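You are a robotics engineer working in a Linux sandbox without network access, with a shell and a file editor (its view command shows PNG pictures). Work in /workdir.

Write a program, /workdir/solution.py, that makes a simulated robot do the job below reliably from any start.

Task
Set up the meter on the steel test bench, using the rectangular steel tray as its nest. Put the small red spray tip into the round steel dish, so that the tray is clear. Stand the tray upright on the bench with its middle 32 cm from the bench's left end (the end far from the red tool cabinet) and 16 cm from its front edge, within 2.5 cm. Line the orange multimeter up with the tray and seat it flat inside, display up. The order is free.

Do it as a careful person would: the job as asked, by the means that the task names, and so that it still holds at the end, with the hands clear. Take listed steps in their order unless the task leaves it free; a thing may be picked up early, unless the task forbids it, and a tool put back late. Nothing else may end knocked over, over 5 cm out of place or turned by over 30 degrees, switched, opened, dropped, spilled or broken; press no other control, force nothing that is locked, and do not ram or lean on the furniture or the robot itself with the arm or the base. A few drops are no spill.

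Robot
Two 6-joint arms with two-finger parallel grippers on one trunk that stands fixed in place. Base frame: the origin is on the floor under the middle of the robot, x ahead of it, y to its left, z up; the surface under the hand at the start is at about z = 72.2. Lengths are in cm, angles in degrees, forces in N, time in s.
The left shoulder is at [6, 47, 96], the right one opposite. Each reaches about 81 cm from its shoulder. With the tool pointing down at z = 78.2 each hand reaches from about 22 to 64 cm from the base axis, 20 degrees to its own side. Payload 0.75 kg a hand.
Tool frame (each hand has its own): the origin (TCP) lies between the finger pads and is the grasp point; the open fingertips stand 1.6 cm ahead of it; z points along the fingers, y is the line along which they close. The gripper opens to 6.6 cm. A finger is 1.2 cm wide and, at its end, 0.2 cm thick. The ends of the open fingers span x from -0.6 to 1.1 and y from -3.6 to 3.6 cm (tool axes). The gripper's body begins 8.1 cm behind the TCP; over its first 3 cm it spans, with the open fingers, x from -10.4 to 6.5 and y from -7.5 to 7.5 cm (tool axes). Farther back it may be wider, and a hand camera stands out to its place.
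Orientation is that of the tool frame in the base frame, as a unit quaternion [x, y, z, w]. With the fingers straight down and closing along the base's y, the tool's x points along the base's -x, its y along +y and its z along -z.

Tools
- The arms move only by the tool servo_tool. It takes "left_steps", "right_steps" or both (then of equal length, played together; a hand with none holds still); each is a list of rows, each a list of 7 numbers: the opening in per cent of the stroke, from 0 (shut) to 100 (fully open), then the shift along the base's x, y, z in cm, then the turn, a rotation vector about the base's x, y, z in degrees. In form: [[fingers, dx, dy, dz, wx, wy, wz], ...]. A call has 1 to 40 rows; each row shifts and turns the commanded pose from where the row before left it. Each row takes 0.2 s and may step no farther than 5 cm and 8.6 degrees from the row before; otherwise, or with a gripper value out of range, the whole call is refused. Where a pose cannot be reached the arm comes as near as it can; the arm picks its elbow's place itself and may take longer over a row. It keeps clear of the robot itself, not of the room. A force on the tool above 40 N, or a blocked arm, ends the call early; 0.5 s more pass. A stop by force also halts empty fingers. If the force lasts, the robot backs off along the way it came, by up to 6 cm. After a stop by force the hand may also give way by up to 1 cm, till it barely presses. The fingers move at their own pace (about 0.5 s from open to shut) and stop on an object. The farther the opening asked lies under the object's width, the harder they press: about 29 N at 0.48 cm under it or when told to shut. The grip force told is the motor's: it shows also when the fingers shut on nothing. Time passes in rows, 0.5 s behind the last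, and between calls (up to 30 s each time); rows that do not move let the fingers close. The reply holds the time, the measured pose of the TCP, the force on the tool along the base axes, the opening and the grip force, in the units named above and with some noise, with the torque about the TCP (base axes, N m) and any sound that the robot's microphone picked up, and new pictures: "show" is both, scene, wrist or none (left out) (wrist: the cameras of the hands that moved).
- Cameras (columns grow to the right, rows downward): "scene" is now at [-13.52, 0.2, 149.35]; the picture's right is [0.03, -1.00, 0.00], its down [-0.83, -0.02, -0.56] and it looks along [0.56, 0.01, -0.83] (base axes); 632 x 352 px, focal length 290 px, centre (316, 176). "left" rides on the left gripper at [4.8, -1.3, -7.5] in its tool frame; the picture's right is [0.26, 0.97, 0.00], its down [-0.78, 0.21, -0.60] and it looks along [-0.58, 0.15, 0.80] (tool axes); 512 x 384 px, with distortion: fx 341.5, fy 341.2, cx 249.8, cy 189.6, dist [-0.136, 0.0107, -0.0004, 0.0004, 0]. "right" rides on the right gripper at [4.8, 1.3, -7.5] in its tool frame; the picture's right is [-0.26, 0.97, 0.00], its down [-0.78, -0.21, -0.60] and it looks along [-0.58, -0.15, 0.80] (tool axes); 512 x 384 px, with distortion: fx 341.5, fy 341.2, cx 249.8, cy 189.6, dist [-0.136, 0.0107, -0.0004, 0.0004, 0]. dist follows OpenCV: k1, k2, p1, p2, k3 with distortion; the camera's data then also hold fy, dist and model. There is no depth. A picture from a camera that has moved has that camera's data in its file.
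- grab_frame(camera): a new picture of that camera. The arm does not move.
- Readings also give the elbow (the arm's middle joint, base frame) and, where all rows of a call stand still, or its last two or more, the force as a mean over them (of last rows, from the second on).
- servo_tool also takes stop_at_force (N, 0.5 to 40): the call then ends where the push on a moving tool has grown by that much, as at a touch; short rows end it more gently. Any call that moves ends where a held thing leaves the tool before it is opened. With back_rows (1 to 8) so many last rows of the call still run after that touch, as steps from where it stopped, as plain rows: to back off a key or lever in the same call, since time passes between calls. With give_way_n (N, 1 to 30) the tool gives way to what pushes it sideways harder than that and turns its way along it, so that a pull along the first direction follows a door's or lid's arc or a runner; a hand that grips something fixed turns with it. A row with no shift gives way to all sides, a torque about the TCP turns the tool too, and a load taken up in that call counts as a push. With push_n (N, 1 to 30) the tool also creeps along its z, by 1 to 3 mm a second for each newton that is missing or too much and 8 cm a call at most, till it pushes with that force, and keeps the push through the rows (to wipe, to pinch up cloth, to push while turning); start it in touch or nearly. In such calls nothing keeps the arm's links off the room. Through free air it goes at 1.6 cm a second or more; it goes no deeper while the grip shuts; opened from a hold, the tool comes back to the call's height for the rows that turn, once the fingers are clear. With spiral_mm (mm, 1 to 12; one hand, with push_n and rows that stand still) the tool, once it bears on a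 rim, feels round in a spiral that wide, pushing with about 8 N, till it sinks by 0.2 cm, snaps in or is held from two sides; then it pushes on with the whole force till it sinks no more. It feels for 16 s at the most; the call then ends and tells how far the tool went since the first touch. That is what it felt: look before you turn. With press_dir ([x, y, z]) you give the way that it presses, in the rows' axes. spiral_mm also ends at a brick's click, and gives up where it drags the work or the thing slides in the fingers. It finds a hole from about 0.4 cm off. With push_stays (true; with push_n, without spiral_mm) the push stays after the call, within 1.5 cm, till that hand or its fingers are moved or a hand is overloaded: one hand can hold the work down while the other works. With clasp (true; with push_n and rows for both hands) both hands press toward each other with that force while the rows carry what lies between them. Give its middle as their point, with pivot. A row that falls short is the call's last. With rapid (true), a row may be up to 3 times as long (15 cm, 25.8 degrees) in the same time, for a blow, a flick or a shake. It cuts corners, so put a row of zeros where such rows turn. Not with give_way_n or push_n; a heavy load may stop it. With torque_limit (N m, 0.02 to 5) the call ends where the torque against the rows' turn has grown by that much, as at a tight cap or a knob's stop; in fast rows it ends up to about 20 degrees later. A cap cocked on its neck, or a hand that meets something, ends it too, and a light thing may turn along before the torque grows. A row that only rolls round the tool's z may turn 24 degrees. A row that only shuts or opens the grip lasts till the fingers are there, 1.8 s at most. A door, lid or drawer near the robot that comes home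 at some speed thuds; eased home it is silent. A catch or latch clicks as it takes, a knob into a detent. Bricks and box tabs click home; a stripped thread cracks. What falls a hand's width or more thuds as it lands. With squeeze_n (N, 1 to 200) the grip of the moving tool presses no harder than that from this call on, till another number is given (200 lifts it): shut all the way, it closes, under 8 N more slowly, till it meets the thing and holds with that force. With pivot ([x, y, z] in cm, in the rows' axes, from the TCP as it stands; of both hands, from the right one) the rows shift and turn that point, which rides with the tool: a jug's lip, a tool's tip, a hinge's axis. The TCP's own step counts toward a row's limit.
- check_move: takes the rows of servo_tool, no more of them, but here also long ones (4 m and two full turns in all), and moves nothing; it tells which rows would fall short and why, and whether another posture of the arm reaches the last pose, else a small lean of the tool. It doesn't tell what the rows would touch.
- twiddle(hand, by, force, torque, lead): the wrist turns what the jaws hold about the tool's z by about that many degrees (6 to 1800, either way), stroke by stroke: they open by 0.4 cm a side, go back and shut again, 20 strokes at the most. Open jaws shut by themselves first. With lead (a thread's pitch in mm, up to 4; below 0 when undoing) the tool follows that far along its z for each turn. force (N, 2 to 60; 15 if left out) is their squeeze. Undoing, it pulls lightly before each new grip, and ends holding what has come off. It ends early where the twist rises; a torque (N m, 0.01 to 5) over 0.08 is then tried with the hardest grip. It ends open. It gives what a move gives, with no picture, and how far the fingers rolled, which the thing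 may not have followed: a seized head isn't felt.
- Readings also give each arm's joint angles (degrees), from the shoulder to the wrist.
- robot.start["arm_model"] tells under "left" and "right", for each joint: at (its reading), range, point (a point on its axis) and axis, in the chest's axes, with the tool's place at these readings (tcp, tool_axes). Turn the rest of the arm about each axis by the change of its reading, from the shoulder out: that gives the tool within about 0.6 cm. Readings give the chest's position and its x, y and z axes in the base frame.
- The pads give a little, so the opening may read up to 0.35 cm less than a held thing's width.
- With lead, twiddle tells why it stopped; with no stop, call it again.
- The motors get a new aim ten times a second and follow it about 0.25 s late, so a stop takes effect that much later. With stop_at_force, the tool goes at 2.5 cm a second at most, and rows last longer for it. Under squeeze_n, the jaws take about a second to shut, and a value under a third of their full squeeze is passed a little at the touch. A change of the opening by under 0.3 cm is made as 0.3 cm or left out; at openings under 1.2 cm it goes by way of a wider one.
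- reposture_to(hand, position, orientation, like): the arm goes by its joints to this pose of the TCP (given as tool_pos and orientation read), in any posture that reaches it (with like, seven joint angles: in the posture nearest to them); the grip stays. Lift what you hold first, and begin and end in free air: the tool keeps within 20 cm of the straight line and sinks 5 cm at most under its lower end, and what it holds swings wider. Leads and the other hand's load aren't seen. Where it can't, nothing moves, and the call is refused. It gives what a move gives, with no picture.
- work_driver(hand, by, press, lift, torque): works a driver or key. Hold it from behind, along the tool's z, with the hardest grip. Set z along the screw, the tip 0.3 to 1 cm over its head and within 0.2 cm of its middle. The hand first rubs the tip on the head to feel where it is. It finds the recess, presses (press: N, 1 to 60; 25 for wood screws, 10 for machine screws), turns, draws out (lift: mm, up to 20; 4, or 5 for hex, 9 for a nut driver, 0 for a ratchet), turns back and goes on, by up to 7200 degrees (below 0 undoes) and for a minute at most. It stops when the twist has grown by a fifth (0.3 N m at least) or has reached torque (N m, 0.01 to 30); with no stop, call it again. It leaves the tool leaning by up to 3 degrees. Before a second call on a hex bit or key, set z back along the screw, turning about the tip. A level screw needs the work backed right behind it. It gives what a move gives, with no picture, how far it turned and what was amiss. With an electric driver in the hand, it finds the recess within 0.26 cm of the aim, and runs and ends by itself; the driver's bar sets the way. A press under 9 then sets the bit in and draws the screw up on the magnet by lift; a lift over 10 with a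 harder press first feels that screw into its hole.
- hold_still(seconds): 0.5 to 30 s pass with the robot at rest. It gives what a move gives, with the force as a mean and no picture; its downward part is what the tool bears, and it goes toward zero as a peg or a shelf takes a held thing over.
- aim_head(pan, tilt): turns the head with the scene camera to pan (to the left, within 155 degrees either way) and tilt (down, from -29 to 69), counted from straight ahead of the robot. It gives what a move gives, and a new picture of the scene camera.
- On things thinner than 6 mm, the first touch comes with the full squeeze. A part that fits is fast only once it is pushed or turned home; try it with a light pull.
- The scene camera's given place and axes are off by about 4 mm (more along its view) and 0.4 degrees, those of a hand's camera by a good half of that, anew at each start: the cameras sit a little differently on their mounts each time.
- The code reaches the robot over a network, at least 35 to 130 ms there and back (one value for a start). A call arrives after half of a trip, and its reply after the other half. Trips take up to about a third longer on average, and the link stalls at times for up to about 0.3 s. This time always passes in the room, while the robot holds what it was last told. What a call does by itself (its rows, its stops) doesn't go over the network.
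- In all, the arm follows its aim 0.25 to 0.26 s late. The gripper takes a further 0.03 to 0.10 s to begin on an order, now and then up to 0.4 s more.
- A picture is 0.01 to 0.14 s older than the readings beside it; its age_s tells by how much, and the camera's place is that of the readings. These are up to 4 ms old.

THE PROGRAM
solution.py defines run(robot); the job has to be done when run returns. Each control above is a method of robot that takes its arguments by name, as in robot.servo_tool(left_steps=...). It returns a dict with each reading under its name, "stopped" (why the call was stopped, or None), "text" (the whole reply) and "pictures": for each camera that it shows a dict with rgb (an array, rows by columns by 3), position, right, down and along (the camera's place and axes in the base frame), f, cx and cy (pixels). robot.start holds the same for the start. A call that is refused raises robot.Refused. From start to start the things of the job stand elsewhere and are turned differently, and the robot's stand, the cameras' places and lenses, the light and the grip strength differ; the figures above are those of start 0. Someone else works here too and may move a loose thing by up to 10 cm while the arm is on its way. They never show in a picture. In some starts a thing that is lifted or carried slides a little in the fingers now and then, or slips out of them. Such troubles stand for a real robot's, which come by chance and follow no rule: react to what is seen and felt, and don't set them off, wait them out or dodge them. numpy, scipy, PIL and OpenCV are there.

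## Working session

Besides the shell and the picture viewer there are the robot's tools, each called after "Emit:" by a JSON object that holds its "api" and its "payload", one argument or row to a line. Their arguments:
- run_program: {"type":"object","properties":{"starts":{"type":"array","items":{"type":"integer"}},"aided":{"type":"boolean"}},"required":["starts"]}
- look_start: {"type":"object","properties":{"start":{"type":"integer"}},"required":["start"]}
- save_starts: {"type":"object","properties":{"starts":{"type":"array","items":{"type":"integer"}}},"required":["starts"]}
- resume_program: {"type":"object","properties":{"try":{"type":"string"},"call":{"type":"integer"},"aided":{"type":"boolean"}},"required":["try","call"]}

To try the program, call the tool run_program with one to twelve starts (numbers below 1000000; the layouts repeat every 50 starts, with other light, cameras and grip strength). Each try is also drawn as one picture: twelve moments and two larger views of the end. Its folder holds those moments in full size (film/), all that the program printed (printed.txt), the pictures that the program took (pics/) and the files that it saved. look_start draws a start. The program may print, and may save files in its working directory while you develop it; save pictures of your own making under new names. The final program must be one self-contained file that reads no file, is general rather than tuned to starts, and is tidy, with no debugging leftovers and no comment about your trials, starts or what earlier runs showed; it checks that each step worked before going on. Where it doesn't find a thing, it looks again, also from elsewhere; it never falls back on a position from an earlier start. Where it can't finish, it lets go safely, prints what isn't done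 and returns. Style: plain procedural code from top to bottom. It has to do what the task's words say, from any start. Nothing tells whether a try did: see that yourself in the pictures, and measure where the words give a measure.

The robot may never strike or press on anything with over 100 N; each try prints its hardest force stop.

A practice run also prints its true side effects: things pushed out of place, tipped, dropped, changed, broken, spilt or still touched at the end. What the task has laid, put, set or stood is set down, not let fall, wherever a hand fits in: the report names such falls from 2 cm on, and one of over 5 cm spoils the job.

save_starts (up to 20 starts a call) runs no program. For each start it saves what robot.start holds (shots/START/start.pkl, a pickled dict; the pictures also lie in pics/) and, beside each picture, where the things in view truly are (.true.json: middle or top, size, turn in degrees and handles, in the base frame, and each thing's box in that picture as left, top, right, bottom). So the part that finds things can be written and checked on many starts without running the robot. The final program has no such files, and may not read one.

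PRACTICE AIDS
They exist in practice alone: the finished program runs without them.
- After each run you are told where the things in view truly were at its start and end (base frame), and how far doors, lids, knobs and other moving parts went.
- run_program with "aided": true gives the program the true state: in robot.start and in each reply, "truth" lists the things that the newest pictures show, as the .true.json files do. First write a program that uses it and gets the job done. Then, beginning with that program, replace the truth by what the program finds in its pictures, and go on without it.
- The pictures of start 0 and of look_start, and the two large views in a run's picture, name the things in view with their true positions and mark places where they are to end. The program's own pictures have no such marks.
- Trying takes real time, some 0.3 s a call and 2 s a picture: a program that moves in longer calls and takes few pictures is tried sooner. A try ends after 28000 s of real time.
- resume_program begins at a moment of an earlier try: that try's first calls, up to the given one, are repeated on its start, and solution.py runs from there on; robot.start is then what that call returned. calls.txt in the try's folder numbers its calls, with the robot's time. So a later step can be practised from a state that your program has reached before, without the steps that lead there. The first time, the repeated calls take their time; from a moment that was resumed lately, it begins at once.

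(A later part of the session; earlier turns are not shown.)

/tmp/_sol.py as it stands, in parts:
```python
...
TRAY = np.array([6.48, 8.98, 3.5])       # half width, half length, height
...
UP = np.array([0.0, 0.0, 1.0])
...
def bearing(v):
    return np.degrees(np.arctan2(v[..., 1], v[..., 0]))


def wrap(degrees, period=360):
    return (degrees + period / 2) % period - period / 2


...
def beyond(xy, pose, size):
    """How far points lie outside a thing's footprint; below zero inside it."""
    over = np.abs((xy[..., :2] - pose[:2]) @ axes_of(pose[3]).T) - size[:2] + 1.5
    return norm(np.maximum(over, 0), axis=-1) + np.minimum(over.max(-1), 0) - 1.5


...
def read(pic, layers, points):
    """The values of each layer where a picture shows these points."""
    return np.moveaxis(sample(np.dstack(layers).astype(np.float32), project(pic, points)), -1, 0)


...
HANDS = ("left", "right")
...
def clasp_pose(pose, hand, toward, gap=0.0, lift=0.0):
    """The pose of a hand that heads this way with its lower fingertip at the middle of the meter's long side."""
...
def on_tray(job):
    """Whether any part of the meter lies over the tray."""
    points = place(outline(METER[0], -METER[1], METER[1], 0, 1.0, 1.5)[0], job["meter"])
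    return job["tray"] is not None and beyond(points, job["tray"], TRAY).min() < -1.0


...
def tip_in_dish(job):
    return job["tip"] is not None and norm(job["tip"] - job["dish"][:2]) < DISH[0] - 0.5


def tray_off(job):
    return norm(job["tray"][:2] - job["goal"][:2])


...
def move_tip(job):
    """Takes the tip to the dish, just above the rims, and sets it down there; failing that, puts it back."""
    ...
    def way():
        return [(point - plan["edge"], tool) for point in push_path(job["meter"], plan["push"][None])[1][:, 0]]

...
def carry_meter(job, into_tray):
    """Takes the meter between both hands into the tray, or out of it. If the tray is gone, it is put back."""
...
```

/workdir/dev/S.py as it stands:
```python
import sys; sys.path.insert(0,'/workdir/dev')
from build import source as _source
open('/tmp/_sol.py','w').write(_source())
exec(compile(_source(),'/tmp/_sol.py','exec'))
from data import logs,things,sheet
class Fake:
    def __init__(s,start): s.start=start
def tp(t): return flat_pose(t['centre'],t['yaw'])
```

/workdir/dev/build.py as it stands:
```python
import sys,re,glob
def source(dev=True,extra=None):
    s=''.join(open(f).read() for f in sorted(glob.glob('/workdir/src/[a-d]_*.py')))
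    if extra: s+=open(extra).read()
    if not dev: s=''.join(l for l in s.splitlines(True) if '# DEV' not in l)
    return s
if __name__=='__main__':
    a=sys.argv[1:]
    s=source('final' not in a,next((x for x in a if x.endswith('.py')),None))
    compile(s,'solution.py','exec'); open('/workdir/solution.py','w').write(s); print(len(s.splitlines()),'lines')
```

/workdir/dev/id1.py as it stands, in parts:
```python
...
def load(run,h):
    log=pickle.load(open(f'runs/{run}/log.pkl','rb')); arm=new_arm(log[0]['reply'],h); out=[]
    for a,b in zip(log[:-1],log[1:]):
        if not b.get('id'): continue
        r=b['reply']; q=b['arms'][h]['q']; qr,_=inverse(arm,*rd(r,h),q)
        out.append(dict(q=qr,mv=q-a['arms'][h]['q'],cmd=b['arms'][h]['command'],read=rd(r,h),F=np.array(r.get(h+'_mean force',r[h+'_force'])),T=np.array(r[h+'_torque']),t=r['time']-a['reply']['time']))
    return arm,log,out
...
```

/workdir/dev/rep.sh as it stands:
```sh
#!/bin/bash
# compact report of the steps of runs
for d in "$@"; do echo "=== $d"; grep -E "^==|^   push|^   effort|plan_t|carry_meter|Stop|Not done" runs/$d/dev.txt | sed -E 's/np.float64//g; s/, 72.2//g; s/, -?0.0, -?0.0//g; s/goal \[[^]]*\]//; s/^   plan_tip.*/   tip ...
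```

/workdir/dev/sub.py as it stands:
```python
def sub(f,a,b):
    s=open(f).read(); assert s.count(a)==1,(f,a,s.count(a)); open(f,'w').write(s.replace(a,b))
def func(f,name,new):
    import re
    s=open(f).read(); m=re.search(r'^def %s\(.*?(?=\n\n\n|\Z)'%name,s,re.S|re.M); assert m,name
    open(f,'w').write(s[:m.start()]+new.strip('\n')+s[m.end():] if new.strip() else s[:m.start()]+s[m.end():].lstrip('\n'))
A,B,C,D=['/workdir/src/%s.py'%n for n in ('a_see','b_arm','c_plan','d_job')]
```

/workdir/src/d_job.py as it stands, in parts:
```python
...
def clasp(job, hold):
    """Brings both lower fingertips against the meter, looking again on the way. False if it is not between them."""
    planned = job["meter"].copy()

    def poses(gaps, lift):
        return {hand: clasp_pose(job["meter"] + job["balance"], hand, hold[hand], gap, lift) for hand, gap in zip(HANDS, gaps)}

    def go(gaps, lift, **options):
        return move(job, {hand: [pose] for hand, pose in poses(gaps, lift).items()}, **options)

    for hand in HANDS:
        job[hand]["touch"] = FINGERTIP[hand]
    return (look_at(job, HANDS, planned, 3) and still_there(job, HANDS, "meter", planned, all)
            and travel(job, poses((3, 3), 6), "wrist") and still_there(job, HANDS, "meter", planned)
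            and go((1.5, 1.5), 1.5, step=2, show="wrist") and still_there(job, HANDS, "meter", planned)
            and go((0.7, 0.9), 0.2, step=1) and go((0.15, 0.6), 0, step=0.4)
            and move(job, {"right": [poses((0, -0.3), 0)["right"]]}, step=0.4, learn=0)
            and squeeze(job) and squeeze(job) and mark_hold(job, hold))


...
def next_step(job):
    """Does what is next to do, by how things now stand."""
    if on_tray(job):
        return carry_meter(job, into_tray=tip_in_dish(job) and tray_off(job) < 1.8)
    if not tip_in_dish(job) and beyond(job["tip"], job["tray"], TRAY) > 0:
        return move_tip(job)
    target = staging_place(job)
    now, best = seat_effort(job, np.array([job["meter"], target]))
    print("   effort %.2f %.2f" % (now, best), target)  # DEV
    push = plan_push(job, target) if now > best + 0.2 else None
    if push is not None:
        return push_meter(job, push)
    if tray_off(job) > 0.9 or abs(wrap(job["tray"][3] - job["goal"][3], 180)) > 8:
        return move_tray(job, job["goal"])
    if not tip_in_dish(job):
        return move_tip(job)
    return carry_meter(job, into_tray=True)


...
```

```bash
cd /workdir; bash dev/rep.sh 034_start100 034_start101 034_start118 034_start109; for r in 034_start118 034_start109; do echo $r; awk '/carry_meter/{p=1;b=""} p{b=b"\n"$0} /== done False/{if(p)print b; p=0} /== done True/{p=0}' runs/$r/dev.txt | sed -E 's/tip\([^)]*\)//' | cut -c1-200; done
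```

```text
=== 034_start100

4.6 [] meter [26.6, -6.0, 5.0] tray [37.8, 22.2, 89.6] tip [37.9, 22.2] tray(38.6 22.0 73.9 -90 0) meter(27.4 -6.4 75.0 5 0) effort 12.54 0.15 push left [90. 2.7 6. ] == done True
36.4 [] meter [27.9, -11.8, 20.0] tray [37.8, 22.2, 89.6] tip [38.0, 22.2] tray(38.6 22.0 73.9 -90 0) meter(28.7 -12.2 75.0 20 0) effort 10.80 0.15 push right [180. 5.1 10. ] == done True
62.9 [] meter [34.8, -5.1, 64.8] tray [37.8, 22.2, 89.6] tip [38.0, 22.2] tray(38.6 22.0 73.9 -90 0) meter(35.6 -5.4 75.0 65 0) effort 1.61 0.15 push left [0. 5.1 4.5] == done True
90.0 [] meter [33.8, -9.3, 87.2] tray [37.8, 22.2, 89.6] tip [38.0, 22.2] tray(38.6 22.0 73.9 -90 0) meter(34.7 -9.7 75.0 87 0) effort 0.32 0.15 tray left (0, 0, -90, 0) 0.0 == done True
115.8 [] meter [33.8, -9.3, 87.2] tray [30.2, 9.6, 90.4] tip [30.4, 10.0] tray(31.2 9.7 73.9 -89 0) meter(34.7 -9.7 75.0 87 0) effort 0.32 0.15 tip == done True
147.6 [] meter [33.8, -9.3, 87.2] tray [30.5, 9.9, 89.9] tip [51.4, 4.8] tray(31.2 9.7 73.9 -89 0) meter(34.7 -9.7 75.0 87 0) effort 0.32 0.15 carry_meter [0.32] == done True
204.0 [] meter [30.6, 9.8, 91.9, 0.0, 0.2] tray [30.4, 10.0, 90.3] tip [51.4, 4.8] tray(31.2 9.6 73.9 -89 0) meter(31.2 9.5 75.4 92 0) == shifted goal carry_meter [1.33] == done True
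244.2 [] meter [32.5, -5.4, 90.2] tray [30.4, 9.9, 90.3] tip [51.5, 4.8] tray(31.4 9.6 73.9 -90 0) meter(33.4 -5.7 75.0 91 0) effort 0.22 0.18 tray left (0, 0, -90, 0) 0.0 == done True
268.4 [] meter [32.5, -5.4, 90.3] tray [30.8, 12.6, 91.8] tip [51.4, 4.8] tray(31.6 12.6 73.9 -90 0) meter(33.4 -5.7 75.0 91 0) effort 0.22 0.18 carry_meter [0.27] == done True
326.8 [] meter [30.7, 12.7, 72.3, 91.2, 0.2, 0.0] tray [30.9, 12.9, 90.2] tip [51.4, 4.8] tray(31.6 12.6 73.9 -90 0) meter(31.4 12.4 75.4 91 0)

=== 034_start101

4.2 [] meter [38.4, -13.1, 77.0] tray [47.2, 20.3, 93.7] tip [47.3, 20.5] tray(47.0 20.5 73.9 -90 0) meter(38.0 -13.0 75.0 77 0) effort 2.67 1.14 push right [180. 5.1 3. ] == done True
28.1 [] meter [38.8, -10.3, 91.7] tray [47.2, 20.3, 93.7] tip [47.3, 20.5] tray(47.0 20.5 73.9 -90 0) meter(38.3 -10.3 75.0 92 0) effort 1.39 1.14 tray left (0, 0, -90, 15) 0.11340411047787505 == done True
54.8 [] meter [38.8, -10.3, 91.8] tray [47.4, 5.1, 90.0] tip [47.6, 5.2] tray(47.3 5.3 73.9 -91 0) meter(38.3 -10.3 75.0 92 0) effort 1.39 1.14 tip == done True
88.8 [] meter [38.8, -10.3, 91.8] tray [47.5, 5.1, 89.9] tip [69.7, 14.8] tray(47.3 5.3 73.9 -91 0) meter(38.3 -10.3 75.0 92 0) effort 1.39 1.14 carry_meter [1.34] == done True
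143.9 [] meter [48.0, 5.6, 72.8, 89.7, 1.3, -3.5] tray [47.7, 5.3, 88.9] tip [69.7, 14.8] tray(47.5 5.4 73.9 -91 0) meter(47.4 5.6 75.4 89 0) == shifted goal carry_meter [2.53] == done False
155.2 [] meter [47.9, 5.7, 72.7, 89.7, 1.5, -3.5] tray [47.7, 5.3, 88.9] tip [69.7, 14.8] tray(47.5 5.4 73.9 -91 0) meter(47.4 5.6 75.4 89 0) carry_meter [2.56] == done False
166.2 [] meter [47.9, 5.7, 72.7, 89.7, 1.5, -3.5] tray [47.6, 5.3, 88.9] tip [69.7, 14.8] tray(47.5 5.4 73.9 -91 0) meter(47.4 5.6 75.4 89 0) carry_meter [2.56] == done False
177.6 [] meter [47.9, 5.6, 72.8, 89.7, 1.4, -3.6] tray [47.6, 5.3, 88.9] tip [69.7, 14.8] tray(47.5 5.4 73.9 -91 0) meter(47.4 5.6 75.4 89 0) carry_meter [2.54] == done False
188.6 [] meter [47.9, 5.6, 72.7, 89.7, 1.4, -3.4] tray [47.6, 5.3, 88.9] tip [69.7, 14.8] tray(47.5 5.4 73.9 -91 0) meter(47.4 5.6 75.4 89 0) carry_meter [2.55] == done False
199.8 [] meter [47.9, 5.6, 72.7, 89.8, 1.3, -3.5] tray [47.6, 5.3, 88.9] tip [69.7, 14.8] tray(47.5 5.4 73.9 -91 0) meter(47.4 5.6 75.4 89 0) Not done: the tray is not in its place

=== 034_start118

4.7 [] meter [34.6, -14.8, -88.6] tray [42.0, 20.9, 88.8] tip [42.3, 21.2] tray(42.0 20.5 73.9 -90 0) meter(34.4 -15.3 75.0 -89 0) effort 1.74 0.50 push right [0. 0. 4.5] == done True
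30.2 [] meter [34.6, -10.7, -88.3] tray [42.0, 20.9, 88.8] tip [42.3, 21.2] tray(42.0 20.5 73.9 -90 0) meter(34.4 -11.2 75.0 -88 0) effort 0.74 0.50 tray left (0, 0, -90, 0) 0.0 == done True
57.3 [] meter [34.6, -10.6, -88.3] tray [42.2, 5.4, 91.1] tip [42.3, 5.6] tray(42.1 5.1 73.9 -90 0) meter(34.4 -11.2 75.0 -88 0) effort 0.74 0.50 tip == done True
92.9 [] meter [34.6, -10.7, -88.3] tray [42.2, 5.5, 90.3] tip [65.5, 9.3] tray(42.1 5.1 73.9 -90 0) meter(34.4 -11.2 75.0 -88 0) effort 0.74 0.50 carry_meter [0.75] == done False
130.0 [] meter [34.5, -10.7, -88.5] tray [42.1, 5.6, 90.3] tip [65.5, 9.3] tray(42.1 5.1 73.9 -90 0) meter(34.3 -11.2 75.0 -88 0) effort 0.74 0.50 carry_meter [0.75] == done True
187.2 [] meter [42.3, 5.7, -89.2, -0.1, -0.4] tray [42.2, 5.7, 90.5] tip [65.5, 9.3] tray(42.1 5.1 73.9 -90 0) meter(42.1 5.3 75.4 -90 0) == shifted goal carry_meter [1.95] == done True
228.7 [] meter [33.2, -8.8, -92.7] tray [42.2, 5.6, 90.4] tip [65.5, 9.3] tray(42.1 5.1 73.9 -90 0) meter(33.0 -9.3 75.0 -93 0) effort 0.42 0.38 tray left (0, 0, -90, 0) 0.0 == done True
253.8 [] meter [33.2, -8.8, -92.7] tray [42.1, 8.8, 91.4] tip [65.5, 9.3] tray(42.1 8.2 73.9 -90 0) meter(33.0 -9.3 75.0 -93 0) effort 0.42 0.38 carry_meter [0.42] == done True
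312.4 [] meter [42.1, 8.7, -92.3, -0.2, -0.2] tray [42.2, 8.8, 90.1] tip [65.5, 9.3] tray(42.1 8.2 73.9 -90 0) meter(41.9 8.3 75.4 -93 0)

=== 034_start109

4.5 [] meter [33.7, -17.7, -52.8] tray [41.7, 21.0, 90.5] tip [41.9, 21.0] tray(42.0 20.7 73.9 -90 0) meter(33.7 -18.1 75.0 -53 0) effort 3.85 0.45 push right [180. -5.1 1.5] == done True
28.8 [] meter [34.3, -18.9, -60.1] tray [41.7, 21.0, 90.5] tip [41.9, 21.0] tray(42.0 20.7 73.9 -90 0) meter(34.3 -19.2 75.0 -61 0) effort 4.39 0.45 push right [ 0. -3.4 10. ] == done True
55.6 [] meter [33.0, -10.0, -99.1] tray [41.7, 21.0, 90.5] tip [41.9, 21.0] tray(42.0 20.7 73.9 -90 0) meter(33.0 -10.3 75.0 -99 0) effort 0.73 0.45 tray left (0, 0, -90, 0) 0.0 == done True
81.9 [] meter [33.0, -10.0, -99.1] tray [41.7, 5.1, 89.9] tip [42.1, 5.4] tray(42.1 5.1 73.9 -90 0) meter(33.0 -10.3 75.0 -99 0) effort 0.73 0.45 tip == done True
114.4 [] meter [33.0, -10.0, -99.1] tray [41.8, 5.2, 89.8] tip [62.6, 15.9] tray(42.1 5.1 73.9 -90 0) meter(33.0 -10.3 75.0 -99 0) effort 0.73 0.45 carry_meter [0.73] == done False
149.4 [] meter [33.0, -10.0, -97.1] tray [41.9, 5.3, 90.2] tip [62.7, 15.9] tray(42.1 5.1 73.9 -90 0) meter(33.1 -10.4 75.0 -97 0) effort 0.71 0.45 carry_meter [0.71] == done True
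205.2 [] meter [42.0, 5.5, 72.3, -89.5, -0.1, -0.3] tray [42.0, 5.4, 90.4] tip [62.6, 15.9] tray(42.2 5.1 73.9 -90 0) meter(42.0 5.2 75.4 -90 0) == shifted goal carry_meter [1.65] == done True
243.8 [] meter [32.7, -7.1, -89.6] tray [42.0, 5.4, 90.4] tip [62.6, 15.9] tray(42.2 5.1 73.9 -90 0) meter(32.8 -7.5 75.0 -90 0) effort 0.38 0.33 tray left (0, 0, -90, 0) 0.0 == done True
268.5 [] meter [32.7, -7.1, -89.6] tray [41.7, 8.0, 90.5] tip [62.7, 15.9] tray(42.1 7.9 73.9 -90 0) meter(32.8 -7.5 75.0 -90 0) effort 0.38 0.33 carry_meter [0.47] == done True
326.0 [] meter [41.9, 8.1, 72.3, -89.3, -0.1, -0.2] tray [41.9, 8.2, 90.2] tip [62.7, 15.9] tray(42.1 7.9 73.9 -90 0) meter(42.0 7.9 75.4 -90 0)

034_start118

   carry_meter [0.75] {'left': np.float64(-84.67811016103202), 'right': np.float64(85.32188983896798)}
   #35 l [-0.04  0.05  0.05] [  8.  62. -23.] F18 r [ 0.16 -0.1   0.07] [  8.  53. -61.] F13
   observe left meter [ 0.09 -0.12 -0.37  0.13 -0.45 -0.25] view 0.99 found 1.00 chi 1.9 [0.22 0.13 0.24 0.7  0.59 0.86]
   observe right meter [-0.11  0.1  -0.04  0.04  0.   -0.23] view 0.98 found 0.97 chi 0.2 [0.21 0.13 0.21 0.66 0.61 0.8 ]
   #36 l [ 0.17 -0.16 -0.08] [ 92.  25. -17.] F5 r [ 0.21 -0.05 -0.48] [ 90.  43. -49.] F6
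   observe left meter [-0.16 -0.16  0.24 -0.11 -0.23 -0.34] view 0.77 found 1.00 chi 0.8 [0.12 0.08 0.25 0.52 0.73 0.74]
   observe right meter [-0.25 -0.32 -0.11 -0.16 -0.54  0.23] view 0.76 found 1.00 chi 1.0 [0.13 0.07 0.25 0.47 0.78 0.78]
   #37 l [-0.2  -0.24 -0.03] [101.  24. -27.] F14 r [-0.01 -0.01  0.06] [100.  42. -60.] F14
   observe left meter [-0.07 -0.01  0.13  0.18  0.28 -0.22] view 0.75 found 1.00 chi 0.6 [0.09 0.08 0.16 0.47 0.54 0.56]
   observe right meter [-0.01 -0.03  0.06 -0.14 -0.21 -0.25] view 0.76 found 0.88 chi 0.4 [0.09 0.09 0.17 0.48 0.55 0.67]
   #38 l [-0.24 -0.26 -0.02] [101.  24. -27.] F15 r [-0.15 -0.11 -0.11] [103.  42. -63.] F11
   #39 l [-0.22 -0.13  0.08] [101.  23. -26.] F14 r [ 0.07 -0.13 -0.2 ] [103.  42. -63.] F12
   #40 r [-0.03  0.06 -0.06] [104.  41. -62.] F14
   hold [0.2  0.29 3.13 0.49 0.   0.  ] width 9.77 [ 34.53 -10.73  72.2  -88.25   0.    -0.  ]  tray(42.1 5.1 73.9 -90 0) meter(34.5 -10.9 75.0 -87 0)
   #43 l [-0.11  0.08 -0.24] [ 90.  23. -16.] F16 r [0.2  0.08 0.32] [ 95.  40. -52.] F19
   carry [-0.01 -0.1  -0.04 -1.94  0.    0.  ] width 9.78  tray(42.1 5.1 73.9 -90 0) meter(34.4 -11.0 79.0 -89 14)
   see_meter [ 33.83 -10.22  76.36 -87.77   5.33  12.84] 0.7384615384615385 0.9791666666666666 [0.18 0.16 0.18 0.62 0.52 0.62]
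   see_meter [ 33.82 -10.26  76.28 -88.36   5.29  13.1 ] 0.7461538461538462 0.9587628865979382 [0.14 0.13 0.13 0.4  0.57 0.59]
   hold [ 0.2  -0.    3.37 -1.58  0.    0.  ] width 9.78 [ 33.83 -10.25  76.31 -88.12   5.27  13.02]  tray(42.1 5.1 73.9 -90 0) meter(34.4 -11.0 79.0 -89 14)
   #44 l [-0.23  0.02  0.01] [ 95.  23. -20.] F31 r [-0.26  0.07 -0.19] [100.  41. -57.] F13
   carry [ 0.28 -0.03  0.08  0.11  0.    0.  ] width 9.79  tray(42.1 5.1 73.9 -90 0) meter(34.7 -11.2 77.1 -90 14)
   #45 l [0.19 0.01 0.35] [ 99.  23. -25.] F23 r [0.09 0.01 0.11] [103.  41. -62.] F19
   carry [-0.13 -0.   -0.23  0.63  0.    0.  ] width 9.80  tray(42.1 5.1 73.9 -90 0) meter(34.4 -11.2 75.1 -88 1)
   #46 l [0.   0.06 0.26] [101.  24. -27.] F20 r [-0.04 -0.12  0.05] [102.  42. -61.] F16
   #47 l [ 0.12 -0.1   0.2 ] [ 92.  26. -18.] F17 r [-0.14 -0.09  0.18] [ 88.  43. -48.] F16
== done False
034_start109

   carry_meter [0.73] {'left': np.float64(-90.221956498662), 'right': np.float64(84.778043501338)}
   #43 l [-0.09 -0.06  0.  ] [  3.  61. -25.] F17 r [ 0.05 -0.03  0.02] [ 11.  55. -66.] F11
   observe left meter [-0.23 -0.2  -0.46 -0.55 -0.    0.  ] view 1.00 found 1.00 chi 5.1 [0.2  0.12 0.28 0.63 0.65 0.78]
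   observe right meter [ 0.04  0.19 -0.06  0.6   0.02 -0.25] view 1.00 found 0.97 chi 0.9 [0.2  0.13 0.19 0.62 0.6  0.73]
   #44 l [-0.05  0.15 -0.24] [ 80.  31. -17.] F4 r [ 0.19 -0.2  -0.17] [ 99.  42. -56.] F6
   observe left meter [-0.07 -0.1   0.01  0.27  0.09 -0.52] view 0.75 found 1.00 chi 0.5 [0.12 0.07 0.26 0.46 0.79 0.72]
   observe right meter [ 0.    0.08  0.18  0.15  0.35 -0.18] view 0.82 found 0.95 chi 0.5 [0.12 0.08 0.25 0.48 0.73 0.72]
   #45 l [-0.05 -0.07 -0.12] [ 88.  30. -25.] F13 r [-0.08 -0.21 -0.08] [109.  44. -67.] F8
   observe left meter [-0.07 -0.01  0.    0.23  0.13 -0.41] view 0.74 found 1.00 chi 0.4 [0.09 0.09 0.17 0.44 0.57 0.56]
   observe right meter [-0.   -0.01  0.11 -0.   -0.02 -0.22] view 0.78 found 0.87 chi 0.6 [0.09 0.08 0.16 0.47 0.53 0.62]
   #46 l [-0.04 -0.02 -0.2 ] [ 89.  29. -26.] F14 r [ 0.12 -0.08 -0.19] [112.  44. -70.] F10
   #47 l [-0.17 -0.05  0.03] [ 88.  28. -25.] F16 r [0.09 0.01 0.03] [112.  44. -70.] F9
   #48 r [0.04 0.24 0.11] [113.  43. -69.] F17
   hold [ 0.09  0.16  3.05 -0.16  0.    0.  ] width 10.07 [ 32.97 -10.05  72.2  -99.04  -0.    -0.  ]  tray(42.1 5.1 73.9 -90 0) meter(33.1 -10.2 75.0 -98 0)
   #51 l [ 0.17  0.17 -0.32] [ 80.  29. -16.] F16 r [-0.17  0.14 -0.14] [104.  41. -59.] F18
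   carry [ 0.02 -0.16  0.23  1.86  0.    0.  ] width 9.97  tray(42.1 5.1 73.9 -90 0) meter(33.2 -10.3 79.1 -95 10)
   see_meter [ 32.6   -9.78  76.37 -94.04   4.27   8.98] 0.7461538461538462 0.9896907216494846 [0.13 0.15 0.14 0.51 0.49 0.54]
   see_meter [ 32.64  -9.85  76.38 -94.34   4.13   9.05] 0.7615384615384615 0.9494949494949495 [0.15 0.13 0.13 0.44 0.52 0.63]
   hold [-0.04 -0.01  3.46 -3.15  0.    0.  ] width 9.97 [ 32.63  -9.82  76.36 -94.2    4.19   9.02]  tray(42.1 5.1 73.9 -90 0) meter(33.2 -10.3 79.1 -95 10)
   #52 l [-0.15  0.06 -0.07] [ 83.  29. -19.] F29 r [-0.3   0.21 -0.11] [109.  42. -64.] F16
   carry [ 0.23 -0.13  0.09  0.84  0.    0.  ] width 10.07  tray(42.1 5.1 73.9 -90 0) meter(33.2 -10.5 77.2 -99 10)
   #53 l [0.21 0.03 0.54] [ 87.  28. -24.] F14 r [-0.13  0.03 -0.01] [112.  43. -68.] F20
   carry [-0.05 -0.01 -0.26  1.83  0.    0.  ] width 10.07  tray(42.1 5.1 73.9 -90 0) meter(33.1 -10.4 75.0 -97 0)
   #54 l [0.01 0.14 0.24] [ 88.  29. -25.] F17 r [ 0.16  0.   -0.06] [111.  44. -68.] F14
   #55 l [-0.    0.12  0.15] [ 78.  31. -15.] F17 r [-0.01 -0.03  0.08] [ 97.  43. -54.] F13
== done False
```

```bash
cd /workdir; cat > dev/h2.py <<'EOF'
from x1 import *
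import glob,re,os
rows=[]
for d in sorted(glob.glob('runs/02[5-9]*')+glob.glob('runs/03*')):
    if not os.path.exists(d+'/log.pkl'): continue
    L=open(d+'/dev.txt').read().split('\n'); log=None
    for i,l in enumerate(L):
        if 'carry_meter' in l:
            H=[];k=None; ks=[]
            for m in L[i+1:]:
                if m.startswith('== done'): break
                if m.startswith('   #'): k=int(m.split()[0][1:])
                if m.startswith('   hold'):
                    a=re.findall(r'\[([^\]]*)\]',m); H.append((np.array(a[0].split(),float),np.array(a[1].split(),float))); ks.append(k)
            if len(H)<2: continue
            log=log or pickle.load(open(d+'/log.pkl','rb'))
            J=log[ks[1]]['job']; o1,m1=H[1]
            ax=wrap(m1[3]-90,180)
            hl,hr=(bearing(np.cross(J[h]['R'][:,0],UP)*np.sign(np.cross(J[h]['R'][:,0],UP)@J[h]['R'][:,2])) for h in HANDS)
            ml,mr=wrap(hl+90-ax),wrap(90+ax-hr)
            plan=[float(x) for x in re.findall(r'float64\(([^)]*)\)',l)]
            rows.append(((plan[0]-plan[1]+180)/2,ml,mr,o1[0],o1[2],m1[5],d[5:],wrap(m1[3],360)>0))
for r in sorted(rows): print('toe %4.1f  left %5.1f right %5.1f  off %5.2f z %.2f pitch %5.1f %s %s'%r)
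EOF
python3 dev/h2.py
```

```text
toe -2.5  left  -5.4 right   0.3  off -0.22 z 3.23 pitch  -0.8 034_start100 True
toe -2.5  left  -4.4 right  -0.8  off -0.00 z 2.95 pitch  -1.0 034_start100 True
toe -2.5  left  -4.0 right  -0.3  off  0.03 z 3.01 pitch  -1.3 025_start12 False
toe -2.5  left  -4.0 right  -0.5  off  0.13 z 2.99 pitch  -0.2 026_start4 True
toe -2.5  left  -1.8 right  -2.6  off -0.26 z 2.97 pitch  -1.8 030_start26 True
toe -2.5  left  -0.5 right  -4.2  off -0.10 z 3.01 pitch  -0.7 034_start100 True
toe -2.5  left  -0.2 right  -4.4  off -0.06 z 3.01 pitch  -1.6 030_start0 True
toe -2.5  left   1.0 right  -5.9  off  0.11 z 2.92 pitch   0.1 026_start3 False
toe  0.0  left  -0.4 right  -0.3  off  0.42 z 3.56 pitch   0.0 030_start12 False
toe  0.0  left  -0.3 right   0.4  off  0.14 z 3.07 pitch  -0.4 031_start64 False
toe  0.0  left  -0.2 right   0.3  off -0.00 z 3.14 pitch  -0.8 031_start58 True
toe  0.0  left  -0.2 right   0.3  off -0.12 z 3.12 pitch  -0.7 031_start60 False
toe  0.0  left  -0.0 right   0.2  off -0.06 z 3.38 pitch  -0.2 031_start74 True
toe  0.0  left  -0.0 right   0.2  off  0.28 z 3.19 pitch  -0.5 031_start65 True
toe  0.0  left   0.1 right  -0.3  off  0.18 z 3.20 pitch  -0.3 030_start22 False
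toe  0.0  left   0.2 right  -0.2  off  0.00 z 3.05 pitch  -0.5 031_start61 True
toe  0.0  left   0.3 right  -0.2  off -0.04 z 3.29 pitch  -0.9 031_start70 False
toe  0.0  left   0.3 right  -0.4  off  0.11 z 3.35 pitch  -0.5 031_start73 False
toe  0.0  left   0.4 right  -0.6  off -0.09 z 3.10 pitch  -0.5 031_start66 True
toe  0.0  left   0.4 right  -0.6  off  0.07 z 3.15 pitch  -0.6 031_start71 True
toe  0.0  left   0.7 right  -0.5  off -0.14 z 2.88 pitch  -1.1 025_start17 False
toe  0.0  left   0.9 right  -1.0  off -0.10 z 3.14 pitch  -2.1 031_start69 False
toe  0.0  left   1.2 right  -1.4  off -0.26 z 3.18 pitch  -3.1 030_start5 True
toe  0.0  left   1.3 right  -0.7  off -0.05 z 2.83 pitch  -1.1 030_start17 False
toe  0.0  left   1.4 right  -1.1  off -0.01 z 3.06 pitch  -0.9 025_start6 False
toe  0.0  left   1.4 right  -1.7  off  0.09 z 3.09 pitch  -0.4 030_start7 True
toe  2.5  left  -0.0 right   5.0  off -0.01 z 2.97 pitch  -0.4 026_start28 True
toe  2.5  left   0.1 right   4.8  off  0.07 z 3.52 pitch  12.2 031_start74 True
toe  2.5  left   0.9 right   4.0  off  0.18 z 3.47 pitch   8.7 033_start74 True
toe  2.5  left   1.2 right   3.6  off  0.06 z 2.97 pitch   1.1 025_start5 True
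toe  2.5  left   2.0 right   2.5  off  0.26 z 3.06 pitch  -0.4 034_start118 False
toe  2.5  left   2.8 right   1.7  off  0.20 z 3.00 pitch   2.4 025_start5 True
toe  2.5  left   3.4 right   1.1  off -0.04 z 3.46 pitch   9.0 034_start109 False
toe  2.5  left   3.5 right   1.2  off  0.18 z 3.30 pitch  -0.7 034_start109 False
toe  2.5  left   4.8 right  -0.4  off  0.19 z 3.21 pitch  -0.5 026_start7 True
toe  2.5  left   4.9 right  -0.3  off  0.07 z 3.10 pitch  -1.1 025_start9 False
toe  5.0  left  -1.1 right  10.1  off  0.13 z 3.27 pitch  -0.1 034_start118 False
toe  5.0  left   0.8 right   8.7  off  0.49 z 3.24 pitch  -0.1 034_start109 False
toe  5.0  left   2.4 right   7.3  off  0.12 z 3.49 pitch   8.9 031_start74 True
toe  5.0  left   3.0 right   5.9  off  0.20 z 3.37 pitch  13.0 034_start118 False
toe  5.0  left   4.5 right   5.3  off  0.36 z 3.30 pitch   0.6 034_start118 False
toe  5.0  left   4.6 right   5.0  off -0.01 z 3.32 pitch   6.9 031_start74 True
toe  5.0  left   5.4 right   4.4  off  0.53 z 3.46 pitch   0.3 033_start74 True
toe  5.0  left   5.6 right   4.3  off  0.04 z 3.42 pitch   9.9 031_start74 True
toe  5.0  left   8.6 right   0.7  off  0.40 z 3.31 pitch  -0.1 034_start109 False
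toe  7.5  left   1.4 right  12.6  off  0.22 z 3.16 pitch   0.2 026_start1 True
toe  7.5  left   3.7 right  10.2  off -0.04 z 3.46 pitch   0.3 031_start51 True
toe  7.5  left   5.8 right   8.8  off  0.09 z 3.46 pitch  -0.1 026_start18 False
toe  7.5  left  10.2 right   3.7  off  0.35 z 3.07 pitch   1.0 025_start1 True
toe  7.5  left  11.4 right   2.6  off  0.16 z 3.04 pitch   1.4 034_start101 True
toe  7.5  left  12.3 right   2.1  off  0.20 z 3.39 pitch   1.7 030_start1 True
```

```bash
cd /workdir; cat > /tmp/e3.py <<'EOF'
import sys; sys.path.insert(0,'dev')
from sub import *
sub(D,'''    """Brings both lower fingertips against the meter, looking again on the way. False if it is not between them."""
    planned = job["meter"].copy()
''','''    """Brings both lower fingertips against the meter, looking again on the way. False if it is not between them.
    Hands that point away from the robot touch with their fingertips' near corners, so they are set farther out."""
    planned, toe = job["meter"].copy(), (hold["left"] - hold["right"] + 180) / 2
    shift = job["balance"] + [np.interp(toe, [-2, 5], [0, 0.35]), 0, 0, 0, 0, 0]
''')
sub(D,'''clasp_pose(job["meter"] + job["balance"], hand''','''clasp_pose(job["meter"] + shift, hand''')
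sub(D,'''    if on_tray(job):
        return carry_meter(job, into_tray=tip_in_dish(job) and tray_off(job) < 1.8)
    if not tip_in_dish(job) and beyond(job["tip"], job["tray"], TRAY) > 0:
        return move_tip(job)
''','''    if not tip_in_dish(job) and beyond(job["tip"], job["tray"], TRAY) > 0:
        return move_tip(job)
    if on_tray(job):
        return carry_meter(job, into_tray=tip_in_dish(job) and tray_off(job) < 1.8)
''')
EOF
python3 /tmp/e3.py; python3 dev/build.py
```

```text
1418 lines
```

Emit:
{"api": "run_program", "payload": {
  "starts": [118,109,151,102,103,104,105,106,107,112,113,124],
  "aided": true
}}

```text
start 118: the program ran to its end; ended at 152 s after 55 calls; force stops 0; side effects: none; picture: runs/035_start118/film.png
truly, at the start (base frame, cm): red spray tip middle [42.0, 20.5, 74.0], turned -90.0 degrees; parts dish top [63.6, 8.9, 73.6], turned -4.0 degrees; steel drip tray middle [42.0, 20.5, 73.9], turned -90.0 degrees; the steel test bench top [47.0, 10.0, 72.2], turned -90.0 degrees; orange multimeter middle [34.4, -15.3, 75.0], turned -89.0 degrees; drip tray top [42.0, 20.5, 72.6], turned -90.0 degrees; steel parts dish middle [63.6, 8.9, 74.3], turned -4.0 degrees
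truly, at the end (base frame, cm): red spray tip middle [63.9, 8.6, 75.0], turned -29.0 degrees; parts dish top [63.6, 8.9, 73.6], turned -4.0 degrees; steel drip tray middle [42.2, 5.1, 73.9], turned -90.0 degrees; the steel test bench top [47.0, 10.0, 72.2], turned -90.0 degrees; orange multimeter middle [42.3, 5.3, 75.4], turned -89.0 degrees; brass hose nipple middle [32.0, -41.2, 73.9], turned -50.0 degrees; motor shaft middle [37.8, -64.4, 83.5], turned to 0.0 degrees (shut 0.0, open 360.0); brass hose union middle [46.0, -40.8, 73.7], turned -110.0 degrees
truly, parts that move: motor shaft turns from 0 (shut) to 360 (open) degrees: 0 at the start, 0 to 0 on the way, 0 at the end
TTTT Done.

start 109: the program ran to its end; ended at 148 s after 55 calls; force stops 0; side effects: none; picture: runs/035_start109/film.png
truly, at the start (base frame, cm): red spray tip middle [42.0, 20.7, 74.0], turned -90.0 degrees; parts dish top [62.6, 14.0, 73.6], turned 160.0 degrees; steel drip tray middle [42.0, 20.7, 73.9], turned -90.0 degrees; the steel test bench top [47.0, 10.0, 72.2], turned -90.0 degrees; orange multimeter middle [33.7, -18.1, 75.0], turned -53.0 degrees; drip tray top [42.0, 20.7, 72.6], turned -90.0 degrees; steel parts dish middle [62.6, 14.0, 74.3], turned 160.0 degrees; brass hose nipple middle [32.0, -41.2, 73.9], turned -50.0 degrees; black spray gun middle [55.3, -25.0, 73.8], turned -80.0 degrees; brass hose union middle [46.0, -40.6, 73.7], turned -110.0 degrees
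truly, at the end (base frame, cm): red spray tip middle [61.5, 15.4, 75.0], turned -55.0 degrees; parts dish top [62.6, 14.0, 73.6], turned 160.0 degrees; steel drip tray middle [41.8, 4.7, 73.9], turned -89.0 degrees; the steel test bench top [47.0, 10.0, 72.2], turned -90.0 degrees; orange multimeter middle [41.8, 4.9, 75.4], turned -90.0 degrees; brass hose nipple middle [32.0, -41.2, 73.9], turned -50.0 degrees; motor shaft middle [37.8, -64.4, 83.5], turned to 0.0 degrees (shut 0.0, open 360.0); brass hose union middle [46.0, -40.6, 73.7], turned -110.0 degrees
truly, parts that move: motor shaft turns from 0 (shut) to 360 (open) degrees: 0 at the start, 0 to 0 on the way, 0 at the end
TTTT Done.

start 151: the program ran to its end; ended at 152 s after 58 calls; force stops 0; side effects: none; picture: runs/035_start151/film.png
truly, at the start (base frame, cm): red spray tip middle [47.0, 20.5, 74.0], turned -90.0 degrees; parts dish top [67.1, 14.0, 73.6], turned -113.0 degrees; steel drip tray middle [47.0, 20.5, 73.9], turned -90.0 degrees; the steel test bench top [52.0, 10.0, 72.2], turned -90.0 degrees; orange multimeter middle [38.0, -13.0, 75.0], turned 77.0 degrees; drip tray top [47.0, 20.5, 72.6], turned -90.0 degrees
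truly, at the end (base frame, cm): red spray tip middle [68.6, 14.0, 75.0], turned -14.0 degrees; parts dish top [67.1, 14.0, 73.6], turned -113.0 degrees; steel drip tray middle [48.0, 4.8, 73.9], turned -88.0 degrees; the steel test bench top [52.0, 10.0, 72.2], turned -90.0 degrees; orange multimeter middle [47.5, 3.7, 75.4], turned 94.0 degrees; brass hose nipple middle [37.0, -41.2, 73.9], turned -50.0 degrees; motor shaft middle [42.8, -64.4, 83.5], turned to 0.0 degrees (shut 0.0, open 360.0); brass hose union middle [51.0, -40.9, 73.7], turned -110.0 degrees
truly, parts that move: motor shaft turns from 0 (shut) to 360 (open) degrees: 0 at the start, 0 to 0 on the way, 0 at the end
TTTT Done.

start 102: the program ran to its end; ended at 178 s after 64 calls; force stops 0; side effects: none; picture: runs/035_start102/film.png
truly, at the start (base frame, cm): red spray tip middle [39.8, 22.0, 74.0], turned -90.0 degrees; parts dish top [59.8, 7.0, 73.6], turned -90.0 degrees; steel drip tray middle [39.8, 22.0, 73.9], turned -90.0 degrees; the steel test bench top [37.0, 15.0, 72.2], turned -90.0 degrees; orange multimeter middle [28.1, -8.9, 75.0], turned 38.0 degrees; drip tray top [39.8, 22.0, 72.6], turned -90.0 degrees; steel parts dish middle [59.8, 7.0, 74.3], turned -90.0 degrees; drive isolator middle [68.6, -11.1, 120.9], turned to 0.0 degrees (shut 0.0, open 90.0)
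truly, at the end (base frame, cm): red spray tip middle [60.9, 6.3, 75.0], turned -23.0 degrees; parts dish top [59.8, 7.0, 73.6], turned -90.0 degrees; steel drip tray middle [33.4, 9.8, 73.9], turned -90.0 degrees; the steel test bench top [37.0, 15.0, 72.2], turned -90.0 degrees; orange multimeter middle [33.5, 9.8, 75.4], turned 91.0 degrees; motor shaft middle [27.8, -59.4, 83.5], turned to 0.0 degrees (shut 0.0, open 360.0); brass hose nipple middle [22.0, -36.2, 73.9], turned -50.0 degrees; brass hose union middle [43.8, -39.4, 73.7], turned -110.0 degrees
truly, parts that move: drive isolator turns from 0 (shut) to 90 (open) degrees: 0 at the start, 0 to 0 on the way, 0 at the end; motor shaft turns from 0 (shut) to 360 (open) degrees: 0 at the start, 0 to 0 on the way, 0 at the end; speed dial of the drive turns from 0 (shut) to 240 (open) degrees: 0 at the start, 0 to 0 on the way, 0 at the end; run key of the drive slides from 0 (shut) to 4 (open) mm: -0 at the start, -0 to -0 on the way, -0 at the end
TTTTT Done.

start 103: the program ran to its end; ended at 187 s after 64 calls; force stops 0; side effects: none; picture: runs/035_start103/film.png
truly, at the start (base frame, cm): red spray tip middle [44.5, 22.0, 74.0], turned -90.0 degrees; parts dish top [64.5, 7.0, 73.6], turned -90.0 degrees; steel drip tray middle [44.5, 22.0, 73.9], turned -90.0 degrees; the steel test bench top [42.0, 15.0, 72.2], turned -90.0 degrees; orange multimeter middle [38.1, -18.4, 75.0], turned -27.0 degrees; drip tray top [44.5, 22.0, 72.6], turned -90.0 degrees; brass hose nipple middle [27.0, -36.2, 73.9], turned -50.0 degrees; black spray gun middle [57.8, -23.7, 73.8], turned -80.0 degrees; brass hose union middle [48.5, -39.4, 73.7], turned -110.0 degrees; steel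 parts dish middle [64.5, 7.0, 74.3], turned -90.0 degrees
truly, at the end (base frame, cm): red spray tip middle [65.4, 7.2, 75.0], turned -29.0 degrees; parts dish top [64.5, 7.0, 73.6], turned -90.0 degrees; steel drip tray middle [36.7, 9.9, 73.9], turned -89.0 degrees; the steel test bench top [42.0, 15.0, 72.2], turned -90.0 degrees; orange multimeter middle [36.7, 9.9, 75.4], turned -89.0 degrees; motor shaft middle [32.8, -59.4, 83.5], turned to 0.0 degrees (shut 0.0, open 360.0); brass hose nipple middle [27.0, -36.2, 73.9], turned -50.0 degrees; brass hose union middle [48.5, -39.4, 73.7], turned -110.0 degrees
truly, parts that move: motor shaft turns from 0 (shut) to 360 (open) degrees: 0 at the start, 0 to 0 on the way, 0 at the end
TTTTT Done.

start 104: the program ran to its end; ended at 207 s after 72 calls; force stops 0; side effects: none; picture: runs/035_start104/film.png
truly, at the start (base frame, cm): red spray tip middle [42.2, 17.0, 74.0], turned -90.0 degrees; parts dish top [57.3, -6.0, 73.6], turned -80.0 degrees; steel drip tray middle [42.2, 17.0, 73.9], turned -90.0 degrees; the steel test bench top [42.0, 10.0, 72.2], turned -90.0 degrees; orange multimeter middle [31.6, -19.6, 75.0], turned 150.0 degrees; drip tray top [42.2, 17.0, 72.6], turned -90.0 degrees; steel parts dish middle [57.3, -6.0, 74.3], turned -80.0 degrees; brass hose nipple middle [27.0, -41.2, 73.9], turned -50.0 degrees; black spray gun middle [55.5, -28.7, 73.8], turned -80.0 degrees; brass hose union middle [46.2, -44.4, 73.7], turned -110.0 degrees
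truly, at the end (base frame, cm): red spray tip middle [57.6, -5.4, 75.0], turned -110.0 degrees; parts dish top [57.3, -6.0, 73.6], turned -80.0 degrees; steel drip tray middle [36.9, 5.1, 73.9], turned -90.0 degrees; the steel test bench top [42.0, 10.0, 72.2], turned -90.0 degrees; orange multimeter middle [36.6, 5.1, 75.4], turned 89.0 degrees; brass hose nipple middle [27.0, -41.2, 73.9], turned -50.0 degrees; motor shaft middle [32.8, -64.4, 83.5], turned to 0.0 degrees (shut 0.0, open 360.0); brass hose union middle [46.2, -44.4, 73.7], turned -110.0 degrees
truly, parts that move: motor shaft turns from 0 (shut) to 360 (open) degrees: 0 at the start, 0 to 0 on the way, 0 at the end
TTTTTT Done.

start 105: the program ran to its end; ended at 234 s after 79 calls; force stops 0; side effects: none; picture: runs/035_start105/film.png
truly, at the start (base frame, cm): red spray tip middle [34.4, 17.0, 74.0], turned -90.0 degrees; parts dish top [58.9, 5.2, 73.6], turned 108.0 degrees; steel drip tray middle [34.4, 17.0, 73.9], turned -90.0 degrees; the steel test bench top [42.0, 10.0, 72.2], turned -90.0 degrees; orange multimeter middle [31.2, -22.1, 75.0], turned -180.0 degrees; drip tray top [34.4, 17.0, 72.6], turned -90.0 degrees; black spray gun middle [47.7, -28.7, 73.8], turned -80.0 degrees; steel parts dish middle [58.9, 5.2, 74.3], turned 108.0 degrees; black filter housing middle [64.4, -23.3, 76.6], turned -90.0 degrees; brass hose nipple middle [27.0, -41.2, 73.9], turned -50.0 degrees
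truly, at the end (base frame, cm): red spray tip middle [59.4, 5.2, 75.0], turned -29.0 degrees; parts dish top [58.9, 5.2, 73.6], turned 108.0 degrees; steel drip tray middle [36.8, 4.5, 73.9], turned -90.0 degrees; the steel test bench top [42.0, 10.0, 72.2], turned -90.0 degrees; orange multimeter middle [36.9, 4.6, 75.4], turned -91.0 degrees; brass hose nipple middle [27.0, -41.2, 73.9], turned -50.0 degrees; motor shaft middle [32.8, -64.4, 83.5], turned to 0.0 degrees (shut 0.0, open 360.0); brass hose union middle [38.4, -44.4, 73.7], turned -110.0 degrees; black spray gun middle [47.7, -28.7, 73.8], turned -80.0 degrees
truly, parts that move: motor shaft turns from 0 (shut) to 360 (open) degrees: 0 at the start, 0 to 0 on the way, 0 at the end
TTTTTTT Done.

start 106: the program ran to its end; ended at 207 s after 71 calls; force stops 0; side effects: none; picture: runs/035_start106/film.png
truly, at the start (base frame, cm): red spray tip middle [40.6, 17.0, 74.0], turned -90.0 degrees; parts dish top [60.6, 2.0, 73.6], turned -90.0 degrees; steel drip tray middle [40.6, 17.0, 73.9], turned -90.0 degrees; the steel test bench top [37.0, 10.0, 72.2], turned -90.0 degrees; orange multimeter middle [31.6, -20.8, 75.0], turned -36.0 degrees; drip tray top [40.6, 17.0, 72.6], turned -90.0 degrees; steel parts dish middle [60.6, 2.0, 74.3], turned -90.0 degrees; drive isolator middle [68.6, -16.1, 120.9], turned to 0.0 degrees (shut 0.0, open 90.0); black spray gun middle [53.9, -28.7, 73.8], turned -80.0 degrees; brass hose nipple middle [22.0, -41.2, 73.9], turned -50.0 degrees
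truly, at the end (base frame, cm): red spray tip middle [60.9, 2.4, 75.0], turned -26.0 degrees; parts dish top [60.6, 2.0, 73.6], turned -90.0 degrees; steel drip tray middle [32.4, 5.4, 73.9], turned -90.0 degrees; the steel test bench top [37.0, 10.0, 72.2], turned -90.0 degrees; orange multimeter middle [32.3, 5.4, 75.4], turned -91.0 degrees; motor shaft middle [27.8, -64.4, 83.5], turned to 0.0 degrees (shut 0.0, open 360.0); brass hose union middle [44.6, -44.4, 73.7], turned -110.0 degrees
truly, parts that move: drive isolator turns from 0 (shut) to 90 (open) degrees: 0 at the start, 0 to 0 on the way, 0 at the end; motor shaft turns from 0 (shut) to 360 (open) degrees: 0 at the start, 0 to 0 on the way, 0 at the end
TTTTTT Done.

start 107: the program ran to its end; ended at 181 s after 65 calls; force stops 0; side effects: none; picture: runs/035_start107/film.png
truly, at the start (base frame, cm): red spray tip middle [44.8, 27.0, 74.0], turned -90.0 degrees; parts dish top [64.8, 12.0, 73.6], turned -90.0 degrees; steel drip tray middle [44.8, 27.0, 73.9], turned -90.0 degrees; the steel test bench top [42.0, 20.0, 72.2], turned -90.0 degrees; orange multimeter middle [30.4, -3.6, 75.0], turned 16.0 degrees; drip tray top [44.8, 27.0, 72.6], turned -90.0 degrees; brass hose nipple middle [27.0, -31.2, 73.9], turned -50.0 degrees; steel parts dish middle [64.8, 12.0, 74.3], turned -90.0 degrees
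truly, at the end (base frame, cm): red spray tip middle [64.4, 12.3, 75.0], turned -29.0 degrees; parts dish top [64.8, 12.0, 73.6], turned -90.0 degrees; steel drip tray middle [36.7, 14.4, 73.9], turned -90.0 degrees; the steel test bench top [42.0, 20.0, 72.2], turned -90.0 degrees; orange multimeter middle [36.6, 14.3, 75.4], turned 91.0 degrees; motor shaft middle [32.8, -54.4, 83.5], turned to 0.0 degrees (shut 0.0, open 360.0); brass hose nipple middle [27.0, -31.2, 73.9], turned -50.0 degrees; brass hose union middle [48.8, -34.4, 73.7], turned -110.0 degrees
truly, parts that move: motor shaft turns from 0 (shut) to 360 (open) degrees: 0 at the start, 0 to 0 on the way, 0 at the end
TTTTT Done.

start 112: the program ran to its end; ended at 206 s after 71 calls; force stops 0; side effects: none; picture: runs/035_start112/film.png
truly, at the start (base frame, cm): red spray tip middle [37.0, 13.0, 74.0], turned -90.0 degrees; parts dish top [58.1, 1.1, 73.6], turned 2.0 degrees; steel drip tray middle [37.0, 13.0, 73.9], turned -90.0 degrees; the steel test bench top [42.0, 10.0, 72.2], turned -90.0 degrees; orange multimeter middle [31.3, -26.7, 75.0], turned -158.0 degrees; drip tray top [37.0, 13.0, 72.6], turned -90.0 degrees; brass hose nipple middle [27.0, -41.2, 73.9], turned -50.0 degrees; steel parts dish middle [58.1, 1.1, 74.3], turned 2.0 degrees; black spray gun middle [50.3, -32.6, 73.8], turned -80.0 degrees
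truly, at the end (base frame, cm): red spray tip middle [58.1, 1.8, 75.0], turned -32.0 degrees; parts dish top [58.1, 1.1, 73.6], turned 2.0 degrees; steel drip tray middle [37.7, 4.8, 73.9], turned -90.0 degrees; the steel test bench top [42.0, 10.0, 72.2], turned -90.0 degrees; orange multimeter middle [37.6, 4.9, 75.4], turned -90.0 degrees; brass hose nipple middle [27.0, -41.2, 73.9], turned -50.0 degrees; motor shaft middle [32.8, -64.4, 83.5], turned to 0.0 degrees (shut 0.0, open 360.0); brass hose union middle [41.0, -48.3, 73.7], turned -110.0 degrees; black spray gun middle [50.3, -32.6, 73.8], turned -80.0 degrees
truly, parts that move: motor shaft turns from 0 (shut) to 360 (open) degrees: 0 at the start, 0 to 0 on the way, 0 at the end
TTTTTT Done.

start 113: the program ran to its end; ended at 166 s after 60 calls; force stops 0; side effects: none; picture: runs/035_start113/film.png
truly, at the start (base frame, cm): red spray tip middle [40.2, 22.0, 74.0], turned -90.0 degrees; parts dish top [56.3, 4.3, 73.6], turned 105.0 degrees; steel drip tray middle [40.2, 22.0, 73.9], turned -90.0 degrees; the steel test bench top [42.0, 15.0, 72.2], turned -90.0 degrees; orange multimeter middle [31.0, -12.3, 75.0], turned 78.0 degrees; drip tray top [40.2, 22.0, 72.6], turned -90.0 degrees; steel parts dish middle [56.3, 4.3, 74.3], turned 105.0 degrees; black spray gun middle [53.5, -23.7, 73.8], turned -80.0 degrees; brass hose nipple middle [27.0, -36.2, 73.9], turned -50.0 degrees; black filter housing middle [70.2, -18.3, 76.6], turned -90.0 degrees; brass hose union middle [44.2, -39.4, 73.7], turned -110.0 degrees; drive isolator middle [73.6, -11.1, 120.9], turned to 0.0 degrees (shut 0.0, open 90.0)
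truly, at the end (base frame, cm): red spray tip middle [55.9, 4.5, 75.0], turned -21.0 degrees; parts dish top [56.3, 4.3, 73.6], turned 105.0 degrees; steel drip tray middle [37.0, 9.6, 73.9], turned -90.0 degrees; the steel test bench top [42.0, 15.0, 72.2], turned -90.0 degrees; orange multimeter middle [36.9, 9.7, 75.4], turned 90.0 degrees; motor shaft middle [32.8, -59.4, 83.5], turned to 0.0 degrees (shut 0.0, open 360.0); brass hose nipple middle [27.0, -36.2, 73.9], turned -50.0 degrees; brass hose union middle [44.2, -39.4, 73.7], turned -110.0 degrees
truly, parts that move: drive isolator turns from 0 (shut) to 90 (open) degrees: 0 at the start, 0 to 0 on the way, 0 at the end; motor shaft turns from 0 (shut) to 360 (open) degrees: 0 at the start, 0 to 0 on the way, 0 at the end
FTTTT Done.

start 124: the program ran to its end; ended at 174 s after 63 calls; force stops 0; side effects: none; picture: runs/035_start124/film.png
truly, at the start (base frame, cm): red spray tip middle [42.0, 13.5, 74.0], turned -90.0 degrees; parts dish top [62.1, 3.9, 73.6], turned 77.0 degrees; steel drip tray middle [42.0, 13.5, 73.9], turned -90.0 degrees; the steel test bench top [47.0, 10.0, 72.2], turned -90.0 degrees; orange multimeter middle [37.9, -9.9, 75.0], turned 88.0 degrees; drip tray top [42.0, 13.5, 72.6], turned -90.0 degrees; steel parts dish middle [62.1, 3.9, 74.3], turned 77.0 degrees
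truly, at the end (base frame, cm): red spray tip middle [61.9, 5.2, 75.0], turned -33.0 degrees; parts dish top [62.1, 3.9, 73.6], turned 77.0 degrees; steel drip tray middle [42.3, 5.2, 73.9], turned -90.0 degrees; the steel test bench top [47.0, 10.0, 72.2], turned -90.0 degrees; orange multimeter middle [42.2, 5.2, 75.4], turned 90.0 degrees; brass hose nipple middle [32.0, -41.2, 73.9], turned -50.0 degrees; motor shaft middle [37.8, -64.4, 83.5], turned to 0.0 degrees (shut 0.0, open 360.0); brass hose union middle [46.0, -47.8, 73.7], turned -110.0 degrees
truly, parts that move: motor shaft turns from 0 (shut) to 360 (open) degrees: 0 at the start, 0 to 0 on the way, 0 at the end
TTTT Done.
```

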